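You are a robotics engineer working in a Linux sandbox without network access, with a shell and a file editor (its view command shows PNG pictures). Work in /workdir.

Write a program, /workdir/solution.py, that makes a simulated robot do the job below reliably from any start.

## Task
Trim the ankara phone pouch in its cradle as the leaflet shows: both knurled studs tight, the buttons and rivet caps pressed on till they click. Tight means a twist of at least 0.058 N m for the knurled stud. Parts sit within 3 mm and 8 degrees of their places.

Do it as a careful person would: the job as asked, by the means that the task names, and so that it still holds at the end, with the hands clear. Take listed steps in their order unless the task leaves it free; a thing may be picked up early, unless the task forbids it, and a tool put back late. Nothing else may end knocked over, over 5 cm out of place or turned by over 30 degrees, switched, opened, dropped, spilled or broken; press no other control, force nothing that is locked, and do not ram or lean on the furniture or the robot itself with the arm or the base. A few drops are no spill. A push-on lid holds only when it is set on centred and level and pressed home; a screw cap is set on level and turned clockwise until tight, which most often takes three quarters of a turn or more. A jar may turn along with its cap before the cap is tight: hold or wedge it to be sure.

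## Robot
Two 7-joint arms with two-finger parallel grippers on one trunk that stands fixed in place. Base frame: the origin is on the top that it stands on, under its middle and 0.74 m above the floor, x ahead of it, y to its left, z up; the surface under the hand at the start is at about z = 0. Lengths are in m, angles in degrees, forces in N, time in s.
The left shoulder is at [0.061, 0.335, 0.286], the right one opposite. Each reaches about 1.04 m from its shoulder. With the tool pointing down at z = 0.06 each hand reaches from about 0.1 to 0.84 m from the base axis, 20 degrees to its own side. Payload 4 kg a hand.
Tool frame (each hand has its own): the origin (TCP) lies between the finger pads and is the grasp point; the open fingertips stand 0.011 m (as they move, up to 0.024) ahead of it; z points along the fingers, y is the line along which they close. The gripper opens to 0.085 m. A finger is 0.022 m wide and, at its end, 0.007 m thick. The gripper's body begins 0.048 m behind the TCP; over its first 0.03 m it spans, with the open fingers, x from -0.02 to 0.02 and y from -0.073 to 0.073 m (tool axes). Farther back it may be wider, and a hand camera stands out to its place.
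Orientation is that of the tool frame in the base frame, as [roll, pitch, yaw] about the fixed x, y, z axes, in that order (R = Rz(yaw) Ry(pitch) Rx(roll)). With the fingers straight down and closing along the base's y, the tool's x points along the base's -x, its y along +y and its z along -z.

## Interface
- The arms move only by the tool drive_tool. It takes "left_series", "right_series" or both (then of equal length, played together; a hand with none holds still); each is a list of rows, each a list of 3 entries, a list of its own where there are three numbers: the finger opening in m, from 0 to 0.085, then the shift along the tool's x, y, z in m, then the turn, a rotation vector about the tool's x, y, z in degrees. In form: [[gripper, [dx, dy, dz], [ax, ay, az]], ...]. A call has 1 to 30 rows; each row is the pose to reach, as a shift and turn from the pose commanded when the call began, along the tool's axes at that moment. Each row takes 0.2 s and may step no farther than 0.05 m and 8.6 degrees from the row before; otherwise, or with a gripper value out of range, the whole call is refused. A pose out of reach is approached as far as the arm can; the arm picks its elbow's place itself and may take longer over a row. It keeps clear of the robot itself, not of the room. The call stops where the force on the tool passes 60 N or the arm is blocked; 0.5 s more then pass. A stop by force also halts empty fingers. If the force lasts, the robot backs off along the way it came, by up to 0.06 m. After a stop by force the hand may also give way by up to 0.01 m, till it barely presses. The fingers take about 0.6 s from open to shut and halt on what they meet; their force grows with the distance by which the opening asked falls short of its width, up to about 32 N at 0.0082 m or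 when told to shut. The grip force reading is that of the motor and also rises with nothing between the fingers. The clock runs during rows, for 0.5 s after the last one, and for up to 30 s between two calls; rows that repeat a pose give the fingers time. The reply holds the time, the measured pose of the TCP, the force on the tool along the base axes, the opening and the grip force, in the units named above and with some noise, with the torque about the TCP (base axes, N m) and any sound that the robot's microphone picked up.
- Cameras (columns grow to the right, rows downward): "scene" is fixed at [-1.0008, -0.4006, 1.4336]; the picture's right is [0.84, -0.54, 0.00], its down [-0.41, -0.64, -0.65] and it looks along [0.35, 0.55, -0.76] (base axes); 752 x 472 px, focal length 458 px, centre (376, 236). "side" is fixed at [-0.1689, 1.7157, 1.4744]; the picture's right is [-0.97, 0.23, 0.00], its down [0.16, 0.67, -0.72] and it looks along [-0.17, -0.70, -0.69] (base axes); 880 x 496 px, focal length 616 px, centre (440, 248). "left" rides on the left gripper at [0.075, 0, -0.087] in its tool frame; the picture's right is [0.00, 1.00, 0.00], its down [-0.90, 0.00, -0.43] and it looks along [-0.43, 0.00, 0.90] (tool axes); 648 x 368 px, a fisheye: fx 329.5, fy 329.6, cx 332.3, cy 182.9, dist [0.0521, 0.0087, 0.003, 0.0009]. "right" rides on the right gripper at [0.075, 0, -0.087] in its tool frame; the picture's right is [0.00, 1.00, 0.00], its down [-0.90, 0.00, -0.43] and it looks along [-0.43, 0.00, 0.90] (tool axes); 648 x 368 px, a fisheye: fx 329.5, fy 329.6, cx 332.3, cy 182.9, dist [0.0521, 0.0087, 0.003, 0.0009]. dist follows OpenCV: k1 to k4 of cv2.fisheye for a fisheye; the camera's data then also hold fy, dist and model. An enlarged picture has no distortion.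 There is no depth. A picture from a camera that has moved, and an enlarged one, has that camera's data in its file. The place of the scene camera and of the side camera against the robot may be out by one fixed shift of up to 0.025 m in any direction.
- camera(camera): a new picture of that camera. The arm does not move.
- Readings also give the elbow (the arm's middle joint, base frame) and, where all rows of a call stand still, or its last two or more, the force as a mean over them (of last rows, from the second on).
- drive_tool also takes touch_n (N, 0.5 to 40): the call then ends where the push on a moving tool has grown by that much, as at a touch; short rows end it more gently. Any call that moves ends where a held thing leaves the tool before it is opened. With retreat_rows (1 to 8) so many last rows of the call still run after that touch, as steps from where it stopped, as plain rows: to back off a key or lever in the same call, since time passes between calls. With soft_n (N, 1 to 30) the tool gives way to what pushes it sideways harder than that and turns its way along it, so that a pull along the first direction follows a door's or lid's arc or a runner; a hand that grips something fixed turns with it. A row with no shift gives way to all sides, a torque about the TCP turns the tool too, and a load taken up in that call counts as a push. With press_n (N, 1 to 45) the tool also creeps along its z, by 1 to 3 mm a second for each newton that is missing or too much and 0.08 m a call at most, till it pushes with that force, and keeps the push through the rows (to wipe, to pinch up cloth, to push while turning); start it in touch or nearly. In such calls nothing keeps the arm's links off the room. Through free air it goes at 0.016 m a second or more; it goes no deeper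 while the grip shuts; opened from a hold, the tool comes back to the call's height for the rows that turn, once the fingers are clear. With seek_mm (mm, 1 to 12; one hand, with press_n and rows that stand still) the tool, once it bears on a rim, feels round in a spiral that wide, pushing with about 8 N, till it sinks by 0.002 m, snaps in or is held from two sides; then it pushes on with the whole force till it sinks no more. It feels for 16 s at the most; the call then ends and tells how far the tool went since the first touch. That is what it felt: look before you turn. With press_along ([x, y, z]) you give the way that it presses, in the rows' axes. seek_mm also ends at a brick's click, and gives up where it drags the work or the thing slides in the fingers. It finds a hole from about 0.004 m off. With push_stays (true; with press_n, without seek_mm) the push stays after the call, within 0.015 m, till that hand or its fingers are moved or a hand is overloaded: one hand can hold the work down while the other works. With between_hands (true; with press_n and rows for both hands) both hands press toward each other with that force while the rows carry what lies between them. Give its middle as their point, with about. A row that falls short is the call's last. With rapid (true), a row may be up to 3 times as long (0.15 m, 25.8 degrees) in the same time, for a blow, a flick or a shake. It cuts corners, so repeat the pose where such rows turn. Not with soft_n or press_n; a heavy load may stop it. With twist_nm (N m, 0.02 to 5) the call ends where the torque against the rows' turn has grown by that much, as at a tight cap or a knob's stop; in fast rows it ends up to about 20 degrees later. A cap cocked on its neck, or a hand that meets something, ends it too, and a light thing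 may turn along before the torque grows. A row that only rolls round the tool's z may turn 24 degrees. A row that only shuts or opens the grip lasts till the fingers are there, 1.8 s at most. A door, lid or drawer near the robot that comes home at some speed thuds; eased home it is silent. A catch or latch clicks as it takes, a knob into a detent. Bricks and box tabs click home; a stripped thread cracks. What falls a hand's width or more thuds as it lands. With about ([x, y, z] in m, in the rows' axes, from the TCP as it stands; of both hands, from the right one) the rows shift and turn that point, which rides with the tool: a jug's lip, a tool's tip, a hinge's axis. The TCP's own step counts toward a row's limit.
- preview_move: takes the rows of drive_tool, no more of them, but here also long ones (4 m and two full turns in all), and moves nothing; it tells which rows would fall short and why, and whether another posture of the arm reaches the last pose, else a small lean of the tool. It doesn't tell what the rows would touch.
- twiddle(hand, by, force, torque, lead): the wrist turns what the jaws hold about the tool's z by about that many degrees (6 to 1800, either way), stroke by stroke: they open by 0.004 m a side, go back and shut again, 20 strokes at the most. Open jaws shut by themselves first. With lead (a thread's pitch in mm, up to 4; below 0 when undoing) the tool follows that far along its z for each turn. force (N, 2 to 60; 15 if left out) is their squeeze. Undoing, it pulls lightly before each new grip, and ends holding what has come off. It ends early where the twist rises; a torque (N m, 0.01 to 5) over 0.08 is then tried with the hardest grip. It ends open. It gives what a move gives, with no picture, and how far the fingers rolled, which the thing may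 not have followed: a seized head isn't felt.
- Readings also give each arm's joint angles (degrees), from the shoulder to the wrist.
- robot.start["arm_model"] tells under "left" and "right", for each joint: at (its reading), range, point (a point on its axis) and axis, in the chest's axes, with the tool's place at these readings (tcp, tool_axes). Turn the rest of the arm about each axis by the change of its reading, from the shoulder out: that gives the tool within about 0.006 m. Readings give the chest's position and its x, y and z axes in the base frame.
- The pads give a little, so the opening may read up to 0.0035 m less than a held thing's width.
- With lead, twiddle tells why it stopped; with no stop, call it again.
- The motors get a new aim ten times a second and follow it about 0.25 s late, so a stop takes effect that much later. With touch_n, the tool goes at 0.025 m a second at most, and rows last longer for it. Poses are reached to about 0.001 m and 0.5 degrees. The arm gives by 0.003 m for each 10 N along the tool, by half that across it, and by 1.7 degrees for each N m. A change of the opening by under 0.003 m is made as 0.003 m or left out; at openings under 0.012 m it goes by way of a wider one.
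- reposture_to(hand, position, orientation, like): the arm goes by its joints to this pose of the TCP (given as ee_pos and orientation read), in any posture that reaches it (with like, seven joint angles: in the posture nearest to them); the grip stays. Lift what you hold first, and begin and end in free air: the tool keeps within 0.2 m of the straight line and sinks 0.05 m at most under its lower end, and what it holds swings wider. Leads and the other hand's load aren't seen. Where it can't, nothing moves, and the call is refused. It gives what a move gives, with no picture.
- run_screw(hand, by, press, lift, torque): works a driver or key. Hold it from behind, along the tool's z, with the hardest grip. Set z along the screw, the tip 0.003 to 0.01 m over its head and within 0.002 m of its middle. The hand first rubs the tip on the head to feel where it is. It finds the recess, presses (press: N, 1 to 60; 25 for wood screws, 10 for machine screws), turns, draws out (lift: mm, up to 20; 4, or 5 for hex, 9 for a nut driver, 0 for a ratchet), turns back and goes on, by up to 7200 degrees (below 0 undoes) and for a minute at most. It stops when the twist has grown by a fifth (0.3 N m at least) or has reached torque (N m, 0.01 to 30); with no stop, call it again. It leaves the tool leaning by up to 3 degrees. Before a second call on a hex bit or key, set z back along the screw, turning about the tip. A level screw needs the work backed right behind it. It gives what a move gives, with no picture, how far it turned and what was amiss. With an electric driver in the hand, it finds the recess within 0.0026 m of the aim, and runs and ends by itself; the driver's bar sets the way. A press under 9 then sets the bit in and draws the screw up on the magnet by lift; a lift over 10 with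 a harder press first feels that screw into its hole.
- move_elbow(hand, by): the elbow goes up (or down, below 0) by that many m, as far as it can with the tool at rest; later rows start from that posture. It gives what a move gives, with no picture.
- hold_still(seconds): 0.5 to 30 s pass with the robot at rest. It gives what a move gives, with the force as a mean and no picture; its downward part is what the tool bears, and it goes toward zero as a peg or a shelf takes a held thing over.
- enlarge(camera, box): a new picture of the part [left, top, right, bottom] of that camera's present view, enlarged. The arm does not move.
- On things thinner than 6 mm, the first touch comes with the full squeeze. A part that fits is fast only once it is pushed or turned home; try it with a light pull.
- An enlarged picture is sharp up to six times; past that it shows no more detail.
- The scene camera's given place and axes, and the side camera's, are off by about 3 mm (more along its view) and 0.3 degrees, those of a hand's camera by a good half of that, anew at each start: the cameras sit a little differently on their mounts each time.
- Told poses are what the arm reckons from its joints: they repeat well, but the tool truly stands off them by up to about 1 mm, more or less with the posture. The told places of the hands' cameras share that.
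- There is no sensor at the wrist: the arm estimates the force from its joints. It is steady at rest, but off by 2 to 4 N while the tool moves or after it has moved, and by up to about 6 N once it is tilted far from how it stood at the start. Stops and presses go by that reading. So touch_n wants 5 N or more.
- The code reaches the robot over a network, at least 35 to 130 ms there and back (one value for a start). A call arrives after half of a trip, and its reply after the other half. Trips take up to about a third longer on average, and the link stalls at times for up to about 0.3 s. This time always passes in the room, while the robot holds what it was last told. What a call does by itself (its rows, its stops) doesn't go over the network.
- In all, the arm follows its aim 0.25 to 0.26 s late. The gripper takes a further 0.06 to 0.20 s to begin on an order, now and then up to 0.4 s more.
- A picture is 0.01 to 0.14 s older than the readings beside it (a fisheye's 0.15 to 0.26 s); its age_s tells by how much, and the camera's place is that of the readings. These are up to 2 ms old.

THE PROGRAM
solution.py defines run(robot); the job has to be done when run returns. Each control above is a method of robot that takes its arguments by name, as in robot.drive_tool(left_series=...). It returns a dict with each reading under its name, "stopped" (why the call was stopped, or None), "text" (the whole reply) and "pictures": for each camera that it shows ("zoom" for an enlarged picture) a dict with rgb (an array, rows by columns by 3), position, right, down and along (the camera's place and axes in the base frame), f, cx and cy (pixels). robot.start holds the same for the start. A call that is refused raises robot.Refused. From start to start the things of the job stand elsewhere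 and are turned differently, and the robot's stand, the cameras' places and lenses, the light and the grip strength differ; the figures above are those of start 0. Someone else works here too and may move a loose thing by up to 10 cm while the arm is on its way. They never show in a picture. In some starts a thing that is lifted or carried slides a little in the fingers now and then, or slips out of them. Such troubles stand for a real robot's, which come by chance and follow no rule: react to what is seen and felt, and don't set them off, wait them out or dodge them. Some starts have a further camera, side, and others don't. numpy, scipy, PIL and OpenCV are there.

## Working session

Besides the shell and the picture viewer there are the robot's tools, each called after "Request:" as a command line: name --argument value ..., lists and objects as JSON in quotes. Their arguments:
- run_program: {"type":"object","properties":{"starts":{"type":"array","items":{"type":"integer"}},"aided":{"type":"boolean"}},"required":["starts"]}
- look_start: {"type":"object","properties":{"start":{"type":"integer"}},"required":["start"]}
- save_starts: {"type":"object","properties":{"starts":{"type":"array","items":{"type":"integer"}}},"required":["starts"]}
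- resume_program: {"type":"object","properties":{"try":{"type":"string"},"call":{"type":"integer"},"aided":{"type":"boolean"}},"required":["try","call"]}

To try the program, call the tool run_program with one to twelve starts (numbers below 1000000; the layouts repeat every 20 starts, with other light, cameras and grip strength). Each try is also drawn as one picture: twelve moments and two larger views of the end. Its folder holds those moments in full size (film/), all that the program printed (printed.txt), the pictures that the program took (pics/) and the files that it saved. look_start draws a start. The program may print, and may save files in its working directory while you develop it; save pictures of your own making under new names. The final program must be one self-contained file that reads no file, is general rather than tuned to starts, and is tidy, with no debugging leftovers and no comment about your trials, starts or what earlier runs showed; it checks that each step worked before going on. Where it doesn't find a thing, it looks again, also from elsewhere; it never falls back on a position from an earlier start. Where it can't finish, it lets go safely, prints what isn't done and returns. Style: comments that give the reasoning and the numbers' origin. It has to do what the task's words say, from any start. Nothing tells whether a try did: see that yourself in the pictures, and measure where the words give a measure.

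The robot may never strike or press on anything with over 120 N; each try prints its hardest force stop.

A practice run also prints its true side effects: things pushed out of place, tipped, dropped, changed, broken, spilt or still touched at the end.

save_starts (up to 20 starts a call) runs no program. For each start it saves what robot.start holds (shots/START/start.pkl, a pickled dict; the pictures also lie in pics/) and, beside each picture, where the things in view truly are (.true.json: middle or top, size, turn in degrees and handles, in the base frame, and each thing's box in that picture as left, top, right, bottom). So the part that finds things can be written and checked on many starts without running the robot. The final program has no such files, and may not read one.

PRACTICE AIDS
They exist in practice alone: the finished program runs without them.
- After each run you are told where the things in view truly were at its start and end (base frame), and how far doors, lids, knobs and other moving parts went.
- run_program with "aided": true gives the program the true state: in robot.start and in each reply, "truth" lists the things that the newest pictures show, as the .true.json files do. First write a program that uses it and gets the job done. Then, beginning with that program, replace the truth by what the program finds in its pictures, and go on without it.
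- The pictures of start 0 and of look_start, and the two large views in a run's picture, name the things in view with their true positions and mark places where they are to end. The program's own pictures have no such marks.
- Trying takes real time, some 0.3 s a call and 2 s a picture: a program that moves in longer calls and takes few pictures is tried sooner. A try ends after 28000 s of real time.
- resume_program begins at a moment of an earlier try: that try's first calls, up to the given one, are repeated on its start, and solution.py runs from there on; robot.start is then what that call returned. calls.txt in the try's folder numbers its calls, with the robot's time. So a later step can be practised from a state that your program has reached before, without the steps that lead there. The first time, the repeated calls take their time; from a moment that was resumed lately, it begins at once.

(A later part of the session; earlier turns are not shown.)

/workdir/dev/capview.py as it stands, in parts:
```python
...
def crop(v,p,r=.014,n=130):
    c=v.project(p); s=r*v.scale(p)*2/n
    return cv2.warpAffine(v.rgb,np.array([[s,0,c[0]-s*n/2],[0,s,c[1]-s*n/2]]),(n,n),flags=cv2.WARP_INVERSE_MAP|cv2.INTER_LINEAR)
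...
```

Request:
run_program --starts '[137,140,141,142,143,144,145,146,147,148,149]'

```text
start 137: the program ran to its end; ended at 1088 s after 590 calls; force stops 0; side effects: none; picture: runs/038_start137/film.png
truly, at the start (base frame, m): dotted pocket band middle [0.377, 0.39, 0.019], turned -90.0 degrees; yellow closing tab middle [0.287, 0.009, 0.019], turned -90.0 degrees; strap loop middle [0.362, 0.026, 0.019], turned -90.0 degrees; strap loop middle [0.362, -0.069, 0.019], turned -90.0 degrees; knurled stud middle [0.421, 0.102, 0.015], turned 44.0 degrees; knurled stud middle [0.494, 0.134, 0.006], turned 81.0 degrees; rivet cap middle [0.407, 0.465, 0.021], turned -90.0 degrees; rivet cap middle [0.352, 0.465, 0.021], turned -90.0 degrees; large button middle [0.287, -0.065, 0.023], turned -90.0 degrees; green covered button middle [0.272, 0.41, 0.022], turned -90.0 degrees; orange covered button middle [0.272, 0.465, 0.022], turned -90.0 degrees; white covered button middle [0.272, 0.355, 0.022], turned -90.0 degrees; stiffened phone pouch middle [0.302, 0.2, 0.025], turned -90.0 degrees; pouch work board middle [0.342, 0.2, 0.01], turned -90.0 degrees; pouch leaflet middle [0.615, 0.2, 0.133], turned -90.0 degrees; folded green pouch middle [0.26, 0.8, 0.009], turned -86.0 degrees
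truly, at the end (base frame, m): dotted pocket band middle [0.303, 0.26, 0.029], turned -90.0 degrees; yellow closing tab middle [0.303, 0.147, 0.029], turned -90.0 degrees; strap loop middle [0.338, 0.145, 0.029], turned -90.0 degrees; strap loop middle [0.269, 0.145, 0.029], turned -89.0 degrees; knurled stud middle [0.338, 0.149, 0.037], turned 20.0 degrees; knurled stud middle [0.268, 0.148, 0.037], turned 5.0 degrees; rivet cap middle [0.269, 0.259, 0.035], turned -90.0 degrees; rivet cap middle [0.337, 0.26, 0.035], turned -90.0 degrees; large button middle [0.303, 0.163, 0.037], turned -89.0 degrees; green covered button middle [0.272, 0.21, 0.032], turned -90.0 degrees; orange covered button middle [0.303, 0.21, 0.032], turned -90.0 degrees; white covered button middle [0.334, 0.211, 0.032], turned -90.0 degrees; folded green pouch middle [0.26, 0.8, 0.009], turned -86.0 degrees; folded orange pouch middle [0.16, 0.765, 0.009], turned -96.0 degrees; coiled strap middle [0.06, 0.781, 0.009], turned 90.0 degrees
The pouch is trimmed.

start 140: the program ran to its end; ended at 1329 s after 712 calls; force stops 0; side effects: none; picture: runs/038_start140/film.png
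truly, at the start (base frame, m): dotted pocket band middle [0.377, 0.34, 0.019], turned -90.0 degrees; yellow closing tab middle [0.287, -0.041, 0.019], turned -90.0 degrees; strap loop middle [0.362, -0.024, 0.019], turned -90.0 degrees; strap loop middle [0.362, -0.119, 0.019], turned -90.0 degrees; knurled stud middle [0.439, 0.242, 0.015], turned -70.0 degrees; knurled stud middle [0.499, 0.212, 0.006], turned 173.0 degrees; rivet cap middle [0.407, 0.415, 0.021], turned -90.0 degrees; rivet cap middle [0.352, 0.415, 0.021], turned -90.0 degrees; large button middle [0.287, -0.115, 0.023], turned -90.0 degrees; green covered button middle [0.272, 0.36, 0.022], turned -90.0 degrees; orange covered button middle [0.272, 0.415, 0.022], turned -90.0 degrees; white covered button middle [0.272, 0.305, 0.022], turned -90.0 degrees; pouch leaflet middle [0.624, 0.129, 0.133], turned -89.0 degrees; pouch work board middle [0.342, 0.15, 0.01], turned -90.0 degrees; stiffened phone pouch middle [0.302, 0.15, 0.025], turned -90.0 degrees; folded green pouch middle [0.26, 0.75, 0.009], turned -86.0 degrees
truly, at the end (base frame, m): dotted pocket band middle [0.301, 0.209, 0.029], turned -90.0 degrees; yellow closing tab middle [0.302, 0.097, 0.029], turned -89.0 degrees; strap loop middle [0.338, 0.094, 0.029], turned -90.0 degrees; strap loop middle [0.267, 0.094, 0.029], turned -90.0 degrees; knurled stud middle [0.337, 0.098, 0.037], turned -82.0 degrees; knurled stud middle [0.267, 0.098, 0.037], turned 101.0 degrees; rivet cap middle [0.268, 0.209, 0.035], turned -89.0 degrees; rivet cap middle [0.336, 0.209, 0.035], turned -90.0 degrees; large button middle [0.302, 0.113, 0.037], turned -120.0 degrees; green covered button middle [0.271, 0.16, 0.032], turned -90.0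 degrees; orange covered button middle [0.302, 0.16, 0.032], turned -92.0 degrees; white covered button middle [0.333, 0.16, 0.032], turned -89.0 degrees; folded green pouch middle [0.26, 0.75, 0.009], turned -86.0 degrees; folded orange pouch middle [0.16, 0.715, 0.009], turned -96.0 degrees; coiled strap middle [0.06, 0.731, 0.009], turned 90.0 degrees; pink mailer right lid wing middle [0.283, 0.943, 0.002], turned to 0.0 degrees (shut 90.0, open 0.0)
truly, parts that move: pink mailer right lid wing turns from 90 (shut) to 0 (open) degrees: 0 at the start, 0 to 0 on the way, 0 at the end
Mishap: the left arm stopped: stopped in row 12 (left hand): the held thing left the tool; the commanded pose is now the measured one
Mishap: the closing tab is not in the fingers
The pouch is trimmed.

start 141: the program ran to its end; ended at 1074 s after 579 calls; force stops 0; side effects: none; picture: runs/038_start141/film.png
truly, at the start (base frame, m): dotted pocket band middle [0.377, 0.34, 0.019], turned -90.0 degrees; yellow closing tab middle [0.287, -0.041, 0.019], turned -90.0 degrees; strap loop middle [0.362, -0.024, 0.019], turned -90.0 degrees; strap loop middle [0.362, -0.119, 0.019], turned -90.0 degrees; knurled stud middle [0.221, -0.142, 0.015], turned -71.0 degrees; knurled stud middle [0.402, -0.137, 0.015], turned 8.0 degrees; rivet cap middle [0.407, 0.415, 0.021], turned -90.0 degrees; rivet cap middle [0.352, 0.415, 0.021], turned -90.0 degrees; large button middle [0.287, -0.115, 0.023], turned -90.0 degrees; green covered button middle [0.272, 0.36, 0.022], turned -90.0 degrees; orange covered button middle [0.272, 0.415, 0.022], turned -90.0 degrees; white covered button middle [0.272, 0.305, 0.022], turned -90.0 degrees; stiffened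 phone pouch middle [0.302, 0.15, 0.025], turned -90.0 degrees; pouch leaflet middle [0.61, 0.125, 0.133], turned -86.0 degrees; pouch work board middle [0.342, 0.15, 0.01], turned -90.0 degrees; folded green pouch middle [0.26, 0.75, 0.009], turned -86.0 degrees
truly, at the end (base frame, m): dotted pocket band middle [0.304, 0.208, 0.029], turned -90.0 degrees; yellow closing tab middle [0.304, 0.097, 0.029], turned -90.0 degrees; strap loop middle [0.34, 0.093, 0.029], turned -90.0 degrees; strap loop middle [0.27, 0.093, 0.029], turned -89.0 degrees; knurled stud middle [0.339, 0.097, 0.037], turned -85.0 degrees; knurled stud middle [0.269, 0.097, 0.037], turned -13.0 degrees; rivet cap middle [0.27, 0.208, 0.035], turned -89.0 degrees; rivet cap middle [0.338, 0.208, 0.035], turned -92.0 degrees; large button middle [0.304, 0.112, 0.037], turned -90.0 degrees; green covered button middle [0.273, 0.159, 0.032], turned -90.0 degrees; orange covered button middle [0.304, 0.159, 0.032], turned -91.0 degrees; white covered button middle [0.335, 0.159, 0.032], turned -90.0 degrees; folded green pouch middle [0.26, 0.75, 0.009], turned -86.0 degrees; folded orange pouch middle [0.16, 0.715, 0.009], turned -96.0 degrees; coiled strap middle [0.061, 0.731, 0.009], turned 90.0 degrees; pink mailer right lid wing middle [0.283, 0.943, 0.002], turned to 0.0 degrees (shut 90.0, open 0.0)
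truly, parts that move: pink mailer right lid wing turns from 90 (shut) to 0 (open) degrees: 0 at the start, 0 to 0 on the way, 0 at the end
The pouch is trimmed.

start 142: the program ran to its end; ended at 1169 s after 647 calls; force stops 0; side effects: none; picture: runs/038_start142/film.png
truly, at the start (base frame, m): dotted pocket band middle [0.377, 0.34, 0.019], turned -90.0 degrees; yellow closing tab middle [0.287, -0.041, 0.019], turned -90.0 degrees; strap loop middle [0.362, -0.024, 0.019], turned -90.0 degrees; strap loop middle [0.362, -0.119, 0.019], turned -90.0 degrees; knurled stud middle [0.449, -0.135, 0.015], turned -169.0 degrees; knurled stud middle [0.418, -0.16, 0.015], turned -165.0 degrees; rivet cap middle [0.407, 0.415, 0.021], turned -90.0 degrees; rivet cap middle [0.352, 0.415, 0.021], turned -90.0 degrees; large button middle [0.287, -0.115, 0.023], turned -90.0 degrees; green covered button middle [0.272, 0.36, 0.022], turned -90.0 degrees; orange covered button middle [0.272, 0.415, 0.022], turned -90.0 degrees; white covered button middle [0.272, 0.305, 0.022], turned -90.0 degrees; stiffened phone pouch middle [0.302, 0.15, 0.025], turned -90.0 degrees; pouch work board middle [0.342, 0.15, 0.01], turned -90.0 degrees; pouch leaflet middle [0.61, 0.159, 0.133], turned -89.0 degrees; folded green pouch middle [0.26, 0.75, 0.009], turned -86.0 degrees
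truly, at the end (base frame, m): dotted pocket band middle [0.302, 0.209, 0.029], turned -89.0 degrees; yellow closing tab middle [0.303, 0.096, 0.029], turned -90.0 degrees; strap loop middle [0.339, 0.094, 0.029], turned -88.0 degrees; strap loop middle [0.269, 0.093, 0.029], turned -89.0 degrees; knurled stud middle [0.339, 0.098, 0.037], turned -180.0 degrees; knurled stud middle [0.269, 0.097, 0.037], turned 178.0 degrees; rivet cap middle [0.268, 0.208, 0.035], turned -88.0 degrees; rivet cap middle [0.336, 0.209, 0.035], turned -90.0 degrees; large button middle [0.303, 0.113, 0.037], turned -90.0 degrees; green covered button middle [0.272, 0.159, 0.032], turned -90.0 degrees; orange covered button middle [0.303, 0.16, 0.032], turned -92.0 degrees; white covered button middle [0.334, 0.16, 0.032], turned -89.0 degrees; folded green pouch middle [0.26, 0.75, 0.009], turned -86.0 degrees; folded orange pouch middle [0.16, 0.715, 0.009], turned -96.0 degrees; coiled strap middle [0.06, 0.731, 0.009], turned 90.0 degrees; pink mailer right lid wing middle [0.283, 0.943, 0.002], turned to 0.0 degrees (shut 90.0, open 0.0)
truly, parts that move: pink mailer right lid wing turns from 90 (shut) to 0 (open) degrees: 0 at the start, 0 to 0 on the way, 0 at the end
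Mishap: the orange button is not in the fingers
The pouch is trimmed.

start 143: the program ran to its end; ended at 1077 s after 573 calls; force stops 0; side effects: none; picture: runs/038_start143/film.png
truly, at the start (base frame, m): dotted pocket band middle [0.377, 0.34, 0.019], turned -90.0 degrees; yellow closing tab middle [0.287, -0.041, 0.019], turned -90.0 degrees; strap loop middle [0.362, -0.024, 0.019], turned -90.0 degrees; strap loop middle [0.362, -0.119, 0.019], turned -90.0 degrees; knurled stud middle [0.227, 0.093, 0.015], turned 78.0 degrees; knurled stud middle [0.47, -0.208, 0.006], turned -110.0 degrees; rivet cap middle [0.407, 0.415, 0.021], turned -90.0 degrees; rivet cap middle [0.352, 0.415, 0.021], turned -90.0 degrees; large button middle [0.287, -0.115, 0.023], turned -90.0 degrees; green covered button middle [0.272, 0.36, 0.022], turned -90.0 degrees; orange covered button middle [0.272, 0.415, 0.022], turned -90.0 degrees; white covered button middle [0.272, 0.305, 0.022], turned -90.0 degrees; stiffened phone pouch middle [0.302, 0.15, 0.025], turned -90.0 degrees; pouch work board middle [0.342, 0.15, 0.01], turned -90.0 degrees; pouch leaflet middle [0.602, 0.142, 0.133], turned -94.0 degrees; folded green pouch middle [0.26, 0.75, 0.009], turned -86.0 degrees
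truly, at the end (base frame, m): dotted pocket band middle [0.303, 0.21, 0.029], turned -90.0 degrees; yellow closing tab middle [0.304, 0.098, 0.029], turned -90.0 degrees; strap loop middle [0.339, 0.095, 0.029], turned -90.0 degrees; strap loop middle [0.268, 0.094, 0.029], turned -90.0 degrees; knurled stud middle [0.338, 0.099, 0.037], turned 62.0 degrees; knurled stud middle [0.268, 0.099, 0.037], turned -130.0 degrees; rivet cap middle [0.269, 0.21, 0.035], turned -84.0 degrees; rivet cap middle [0.337, 0.21, 0.035], turned -90.0 degrees; large button middle [0.303, 0.114, 0.037], turned -90.0 degrees; green covered button middle [0.272, 0.161, 0.032], turned -90.0 degrees; orange covered button middle [0.303, 0.161, 0.032], turned -90.0 degrees; white covered button middle [0.334, 0.161, 0.032], turned -90.0 degrees; folded green pouch middle [0.26, 0.75, 0.009], turned -86.0 degrees; folded orange pouch middle [0.16, 0.715, 0.009], turned -96.0 degrees; coiled strap middle [0.06, 0.731, 0.009], turned 90.0 degrees; pink mailer right lid wing middle [0.283, 0.943, 0.002], turned to 0.0 degrees (shut 90.0, open 0.0)
truly, parts that move: pink mailer right lid wing turns from 90 (shut) to 0 (open) degrees: 0 at the start, 0 to 0 on the way, 0 at the end
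The pouch is trimmed.

start 144: the program ran to its end; ended at 1219 s after 638 calls; force stops 0; side effects: none; picture: runs/038_start144/film.png
truly, at the start (base frame, m): dotted pocket band middle [0.327, 0.39, 0.019], turned -90.0 degrees; yellow closing tab middle [0.237, 0.009, 0.019], turned -90.0 degrees; strap loop middle [0.312, 0.026, 0.019], turned -90.0 degrees; strap loop middle [0.312, -0.069, 0.019], turned -90.0 degrees; knurled stud middle [0.176, -0.193, 0.006], turned 97.0 degrees; knurled stud middle [0.146, 0.152, 0.006], turned 167.0 degrees; rivet cap middle [0.357, 0.465, 0.021], turned -90.0 degrees; rivet cap middle [0.302, 0.465, 0.021], turned -90.0 degrees; large button middle [0.237, -0.065, 0.023], turned -90.0 degrees; green covered button middle [0.222, 0.41, 0.022], turned -90.0 degrees; orange covered button middle [0.222, 0.465, 0.022], turned -90.0 degrees; white covered button middle [0.222, 0.355, 0.022], turned -90.0 degrees; pouch leaflet middle [0.544, 0.25, 0.133], turned -90.0 degrees; pouch work board middle [0.292, 0.2, 0.01], turned -90.0 degrees; stiffened phone pouch middle [0.252, 0.2, 0.025], turned -90.0 degrees
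truly, at the end (base frame, m): dotted pocket band middle [0.253, 0.261, 0.029], turned -89.0 degrees; yellow closing tab middle [0.253, 0.148, 0.029], turned -90.0 degrees; strap loop middle [0.288, 0.145, 0.029], turned -90.0 degrees; strap loop middle [0.218, 0.145, 0.029], turned -90.0 degrees; knurled stud middle [0.218, 0.149, 0.037], turned 65.0 degrees; knurled stud middle [0.288, 0.15, 0.037], turned 144.0 degrees; rivet cap middle [0.219, 0.26, 0.035], turned -91.0 degrees; rivet cap middle [0.287, 0.261, 0.035], turned -90.0 degrees; large button middle [0.253, 0.164, 0.037], turned -90.0 degrees; green covered button middle [0.222, 0.211, 0.032], turned -90.0 degrees; orange covered button middle [0.253, 0.211, 0.032], turned -89.0 degrees; white covered button middle [0.284, 0.212, 0.032], turned -90.0 degrees; folded green pouch middle [0.21, 0.8, 0.009], turned -86.0 degrees; folded orange pouch middle [0.11, 0.765, 0.009], turned -96.0 degrees
Mishap: the knurled stud is no longer where it was
The pouch is trimmed.

start 145: the program ran to its end; ended at 1406 s after 786 calls; force stops 0; side effects: none; picture: runs/038_start145/film.png
truly, at the start (base frame, m): dotted pocket band middle [0.377, 0.39, 0.019], turned -90.0 degrees; yellow closing tab middle [0.287, 0.009, 0.019], turned -90.0 degrees; strap loop middle [0.362, 0.026, 0.019], turned -90.0 degrees; strap loop middle [0.362, -0.069, 0.019], turned -90.0 degrees; knurled stud middle [0.134, 0.004, 0.006], turned -68.0 degrees; knurled stud middle [0.409, -0.101, 0.015], turned -65.0 degrees; rivet cap middle [0.407, 0.465, 0.021], turned -90.0 degrees; rivet cap middle [0.352, 0.465, 0.021], turned -90.0 degrees; large button middle [0.287, -0.065, 0.023], turned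 -90.0 degrees; green covered button middle [0.272, 0.41, 0.022], turned -90.0 degrees; orange covered button middle [0.272, 0.465, 0.022], turned -90.0 degrees; white covered button middle [0.272, 0.355, 0.022], turned -90.0 degrees; stiffened phone pouch middle [0.302, 0.2, 0.025], turned -90.0 degrees; pouch work board middle [0.342, 0.2, 0.01], turned -90.0 degrees; pouch leaflet middle [0.609, 0.196, 0.133], turned -92.0 degrees; folded green pouch middle [0.26, 0.8, 0.009], turned -86.0 degrees
truly, at the end (base frame, m): dotted pocket band middle [0.303, 0.258, 0.029], turned -90.0 degrees; yellow closing tab middle [0.304, 0.146, 0.029], turned -89.0 degrees; strap loop middle [0.338, 0.143, 0.029], turned -90.0 degrees; strap loop middle [0.269, 0.143, 0.029], turned -90.0 degrees; knurled stud middle [0.339, 0.147, 0.037], turned -83.0 degrees; knurled stud middle [0.269, 0.147, 0.037], turned -83.0 degrees; rivet cap middle [0.269, 0.258, 0.035], turned -90.0 degrees; rivet cap middle [0.337, 0.258, 0.035], turned -91.0 degrees; large button middle [0.304, 0.162, 0.037], turned -90.0 degrees; green covered button middle [0.272, 0.209, 0.032], turned -90.0 degrees; orange covered button middle [0.303, 0.209, 0.032], turned -90.0 degrees; white covered button middle [0.334, 0.209, 0.032], turned -89.0 degrees; folded green pouch middle [0.26, 0.8, 0.009], turned -86.0 degrees; folded orange pouch middle [0.16, 0.765, 0.009], turned -96.0 degrees; coiled strap middle [0.061, 0.781, 0.009], turned 90.0 degrees
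Mishap: the right arm stopped: stopped in row 5 (right hand): the held thing left the tool; the commanded pose is now the measured one
Mishap: the left arm stopped: stopped in row 3 (left hand): the held thing left the tool; the commanded pose is now the measured one
Mishap: the strap loop is not in the fingers
The pouch is trimmed.

start 146: the program ran to its end; ended at 1048 s after 556 calls; force stops 0; side effects: none; picture: runs/038_start146/film.png
truly, at the start (base frame, m): dotted pocket band middle [0.377, 0.34, 0.019], turned -90.0 degrees; yellow closing tab middle [0.287, -0.041, 0.019], turned -90.0 degrees; strap loop middle [0.362, -0.024, 0.019], turned -90.0 degrees; strap loop middle [0.362, -0.119, 0.019], turned -90.0 degrees; knurled stud middle [0.412, 0.039, 0.015], turned 61.0 degrees; knurled stud middle [0.579, -0.099, 0.006], turned -29.0 degrees; rivet cap middle [0.407, 0.415, 0.021], turned -90.0 degrees; rivet cap middle [0.352, 0.415, 0.021], turned -90.0 degrees; large button middle [0.287, -0.115, 0.023], turned -90.0 degrees; green covered button middle [0.272, 0.36, 0.022], turned -90.0 degrees; orange covered button middle [0.272, 0.415, 0.022], turned -90.0 degrees; white covered button middle [0.272, 0.305, 0.022], turned -90.0 degrees; stiffened phone pouch middle [0.302, 0.15, 0.025], turned -90.0 degrees; pouch work board middle [0.342, 0.15, 0.01], turned -90.0 degrees; pouch leaflet middle [0.624, 0.192, 0.133], turned -92.0 degrees; folded green pouch middle [0.26, 0.75, 0.009], turned -86.0 degrees
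truly, at the end (base frame, m): dotted pocket band middle [0.302, 0.21, 0.029], turned -90.0 degrees; yellow closing tab middle [0.302, 0.098, 0.029], turned -89.0 degrees; strap loop middle [0.337, 0.094, 0.029], turned -90.0 degrees; strap loop middle [0.267, 0.094, 0.029], turned -91.0 degrees; knurled stud middle [0.337, 0.099, 0.037], turned 51.0 degrees; knurled stud middle [0.267, 0.098, 0.037], turned -43.0 degrees; rivet cap middle [0.268, 0.209, 0.035], turned -89.0 degrees; rivet cap middle [0.336, 0.21, 0.035], turned -91.0 degrees; large button middle [0.302, 0.114, 0.037], turned -91.0 degrees; green covered button middle [0.271, 0.161, 0.032], turned -89.0 degrees; orange covered button middle [0.302, 0.161, 0.032], turned -90.0 degrees; white covered button middle [0.333, 0.161, 0.032], turned -90.0 degrees; folded green pouch middle [0.26, 0.75, 0.009], turned -86.0 degrees; folded orange pouch middle [0.16, 0.715, 0.009], turned -96.0 degrees; coiled strap middle [0.061, 0.731, 0.009], turned 90.0 degrees; pink mailer right lid wing middle [0.283, 0.943, 0.002], turned to 0.0 degrees (shut 90.0, open 0.0)
truly, parts that move: pink mailer right lid wing turns from 90 (shut) to 0 (open) degrees: 0 at the start, 0 to 0 on the way, 0 at the end
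The pouch is trimmed.

start 147: the program ran to its end; ended at 1102 s after 599 calls; force stops 0; side effects: none; picture: runs/038_start147/film.png
truly, at the start (base frame, m): dotted pocket band middle [0.377, 0.44, 0.019], turned -90.0 degrees; yellow closing tab middle [0.287, 0.059, 0.019], turned -90.0 degrees; strap loop middle [0.362, 0.076, 0.019], turned -90.0 degrees; strap loop middle [0.362, -0.019, 0.019], turned -90.0 degrees; knurled stud middle [0.403, -0.117, 0.006], turned -88.0 degrees; knurled stud middle [0.428, 0.113, 0.015], turned 85.0 degrees; rivet cap middle [0.407, 0.515, 0.021], turned -90.0 degrees; rivet cap middle [0.352, 0.515, 0.021], turned -90.0 degrees; large button middle [0.287, -0.015, 0.023], turned -90.0 degrees; green covered button middle [0.272, 0.46, 0.022], turned -90.0 degrees; orange covered button middle [0.272, 0.515, 0.022], turned -90.0 degrees; white covered button middle [0.272, 0.405, 0.022], turned -90.0 degrees; folded green pouch middle [0.26, 0.85, 0.009], turned -86.0 degrees; stiffened phone pouch middle [0.302, 0.25, 0.025], turned -90.0 degrees; folded orange pouch middle [0.16, 0.815, 0.009], turned -96.0 degrees; pouch work board middle [0.342, 0.25, 0.01], turned -90.0 degrees
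truly, at the end (base frame, m): dotted pocket band middle [0.302, 0.31, 0.029], turned -90.0 degrees; yellow closing tab middle [0.303, 0.197, 0.029], turned -89.0 degrees; strap loop middle [0.337, 0.194, 0.029], turned -90.0 degrees; strap loop middle [0.268, 0.194, 0.029], turned -89.0 degrees; knurled stud middle [0.268, 0.199, 0.037], turned -105.0 degrees; knurled stud middle [0.338, 0.199, 0.037], turned 65.0 degrees; rivet cap middle [0.269, 0.31, 0.035], turned -92.0 degrees; rivet cap middle [0.337, 0.31, 0.035], turned -90.0 degrees; large button middle [0.303, 0.214, 0.037], turned -90.0 degrees; green covered button middle [0.272, 0.261, 0.032], turned -90.0 degrees; orange covered button middle [0.303, 0.261, 0.032], turned -91.0 degrees; white covered button middle [0.334, 0.261, 0.032], turned -90.0 degrees; folded green pouch middle [0.26, 0.85, 0.009], turned -86.0 degrees; folded orange pouch middle [0.16, 0.815, 0.009], turned -96.0 degrees
The pouch is trimmed.

start 148: the program ran to its end; ended at 1063 s after 563 calls; force stops 0; side effects: none; picture: runs/038_start148/film.png
truly, at the start (base frame, m): dotted pocket band middle [0.377, 0.44, 0.019], turned -90.0 degrees; yellow closing tab middle [0.287, 0.059, 0.019], turned -90.0 degrees; strap loop middle [0.362, 0.076, 0.019], turned -90.0 degrees; strap loop middle [0.362, -0.019, 0.019], turned -90.0 degrees; knurled stud middle [0.41, 0.145, 0.015], turned -8.0 degrees; knurled stud middle [0.184, 0.033, 0.006], turned -14.0 degrees; rivet cap middle [0.407, 0.515, 0.021], turned -90.0 degrees; rivet cap middle [0.352, 0.515, 0.021], turned -90.0 degrees; large button middle [0.287, -0.015, 0.023], turned -90.0 degrees; green covered button middle [0.272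, 0.46, 0.022], turned -90.0 degrees; orange covered button middle [0.272, 0.515, 0.022], turned -90.0 degrees; white covered button middle [0.272, 0.405, 0.022], turned -90.0 degrees; stiffened phone pouch middle [0.302, 0.25, 0.025], turned -90.0 degrees; pouch work board middle [0.342, 0.25, 0.01], turned -90.0 degrees; pouch leaflet middle [0.598, 0.34, 0.133], turned -88.0 degrees; folded green pouch middle [0.26, 0.85, 0.009], turned -86.0 degrees
truly, at the end (base frame, m): dotted pocket band middle [0.304, 0.308, 0.029], turned -91.0 degrees; yellow closing tab middle [0.301, 0.196, 0.029], turned -90.0 degrees; strap loop middle [0.337, 0.193, 0.029], turned -91.0 degrees; strap loop middle [0.267, 0.194, 0.029], turned -91.0 degrees; knurled stud middle [0.337, 0.197, 0.037], turned -30.0 degrees; knurled stud middle [0.267, 0.198, 0.037], turned -39.0 degrees; rivet cap middle [0.269, 0.309, 0.035], turned -91.0 degrees; rivet cap middle [0.337, 0.308, 0.035], turned -91.0 degrees; large button middle [0.302, 0.212, 0.037], turned -91.0 degrees; green covered button middle [0.272, 0.26, 0.032], turned -93.0 degrees; orange covered button middle [0.303, 0.259, 0.032], turned -91.0 degrees; white covered button middle [0.334, 0.259, 0.032], turned -91.0 degrees; folded green pouch middle [0.26, 0.85, 0.009], turned -86.0 degrees; folded orange pouch middle [0.16, 0.815, 0.009], turned -96.0 degrees; pouch leaflet middle [0.598, 0.34, 0.133], turned -88.0 degrees
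The pouch is trimmed.

start 149: the program ran to its end; ended at 1068 s after 559 calls; force stops 0; side effects: none; picture: runs/038_start149/film.png
truly, at the start (base frame, m): dotted pocket band middle [0.377, 0.44, 0.019], turned -90.0 degrees; yellow closing tab middle [0.287, 0.059, 0.019], turned -90.0 degrees; strap loop middle [0.362, 0.076, 0.019], turned -90.0 degrees; strap loop middle [0.362, -0.019, 0.019], turned -90.0 degrees; knurled stud middle [0.321, -0.12, 0.006], turned -83.0 degrees; knurled stud middle [0.234, -0.017, 0.015], turned 10.0 degrees; rivet cap middle [0.407, 0.515, 0.021], turned -90.0 degrees; rivet cap middle [0.352, 0.515, 0.021], turned -90.0 degrees; large button middle [0.287, -0.015, 0.023], turned -90.0 degrees; green covered button middle [0.272, 0.46, 0.022], turned -90.0 degrees; orange covered button middle [0.272, 0.515, 0.022], turned -90.0 degrees; white covered button middle [0.272, 0.405, 0.022], turned -90.0 degrees; pouch leaflet middle [0.605, 0.296, 0.133], turned -92.0 degrees; stiffened phone pouch middle [0.302, 0.25, 0.025], turned -90.0 degrees; pouch work board middle [0.342, 0.25, 0.01], turned -90.0 degrees
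truly, at the end (base frame, m): dotted pocket band middle [0.301, 0.31, 0.029], turned -90.0 degrees; yellow closing tab middle [0.302, 0.198, 0.029], turned -89.0 degrees; strap loop middle [0.336, 0.195, 0.029], turned -91.0 degrees; strap loop middle [0.267, 0.194, 0.029], turned -91.0 degrees; knurled stud middle [0.267, 0.198, 0.037], turned -100.0 degrees; knurled stud middle [0.337, 0.199, 0.037], turned -24.0 degrees; rivet cap middle [0.267, 0.309, 0.035], turned -91.0 degrees; rivet cap middle [0.335, 0.31, 0.035], turned -91.0 degrees; large button middle [0.302, 0.214, 0.037], turned -90.0 degrees; green covered button middle [0.271, 0.26, 0.032], turned -90.0 degrees; orange covered button middle [0.302, 0.261, 0.032], turned -90.0 degrees; white covered button middle [0.333, 0.261, 0.032], turned -90.0 degrees; folded green pouch middle [0.26, 0.85, 0.009], turned -86.0 degrees; folded orange pouch middle [0.16, 0.815, 0.009], turned -96.0 degrees
The pouch is trimmed.
```

```bash
cd /workdir && cp solution.py dev/solution_v16.py
```

```text
(no output)
```

```bash
cd /workdir && cmp solution.py runs/038_start149/solution.py && echo "solution.py is the file that ran" && grep -nE "open\(|pickle|truth|imwrite|start [0-9]+" solution.py; python3 -c "
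from PIL import Image
W=Image.new('RGB',(1920,1600))
for k,s in enumerate([137,*range(140,150)]):
    i=Image.open(f'runs/038_start{s}/film.png').convert('RGB'); w,h=i.size
    W.paste(i.crop((w//2,h-400,w,h)).resize((640,400)),(k%3*640,k//3*400))
W.save('view/ends.png')"
```

```text
solution.py is the file that ran
```

View /workdir/view/ends.png

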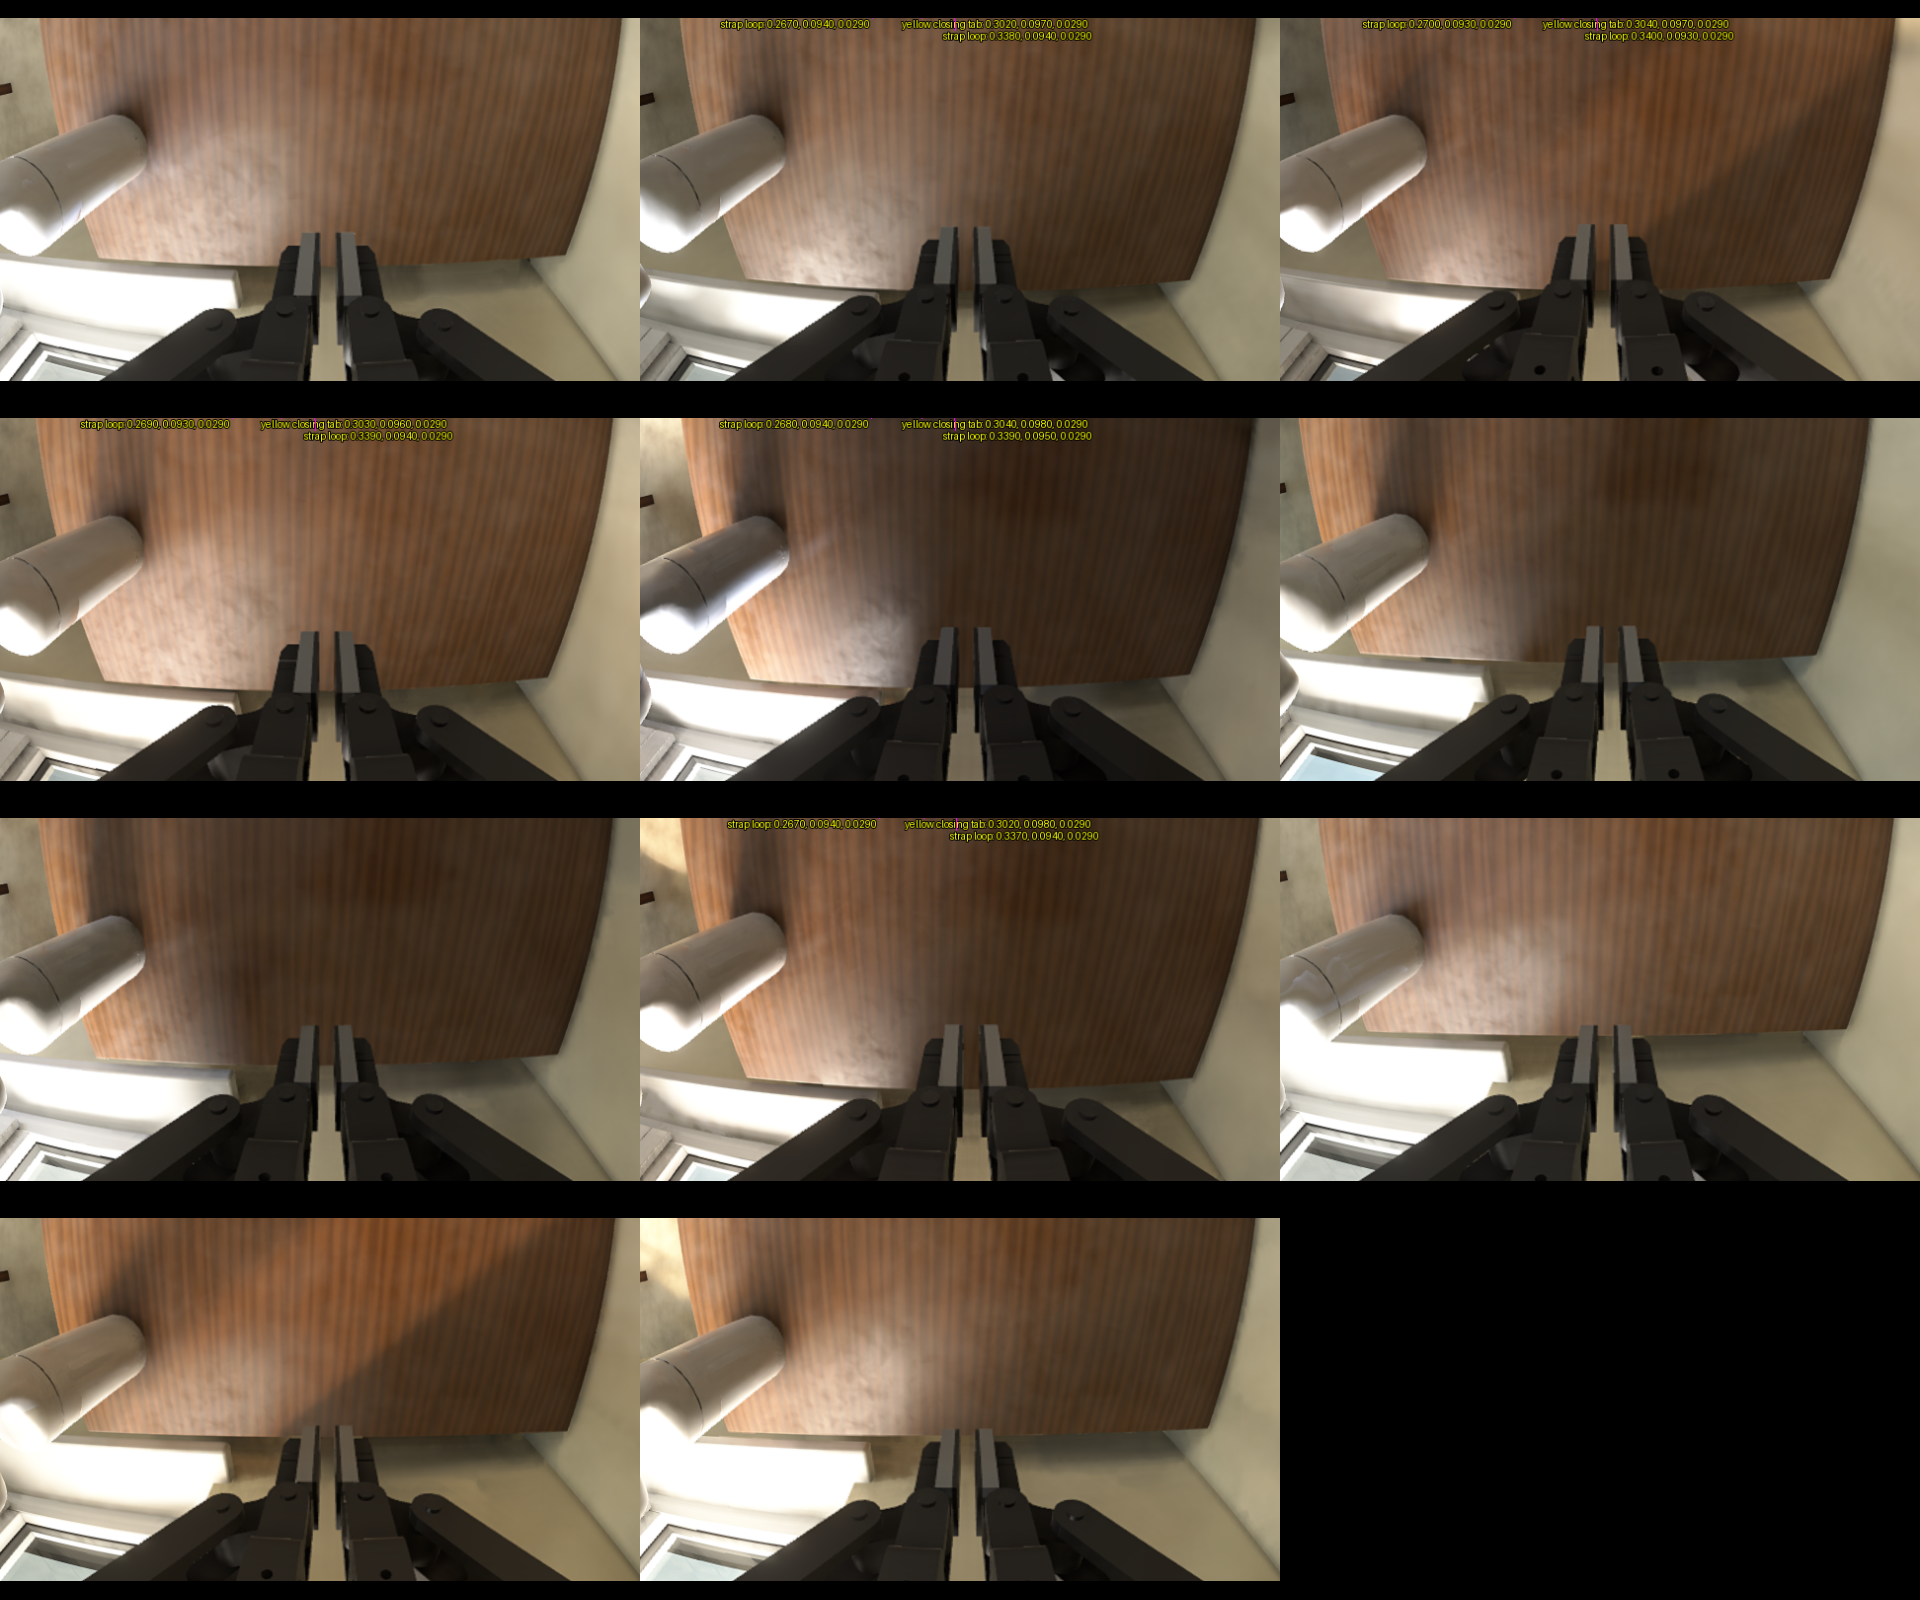

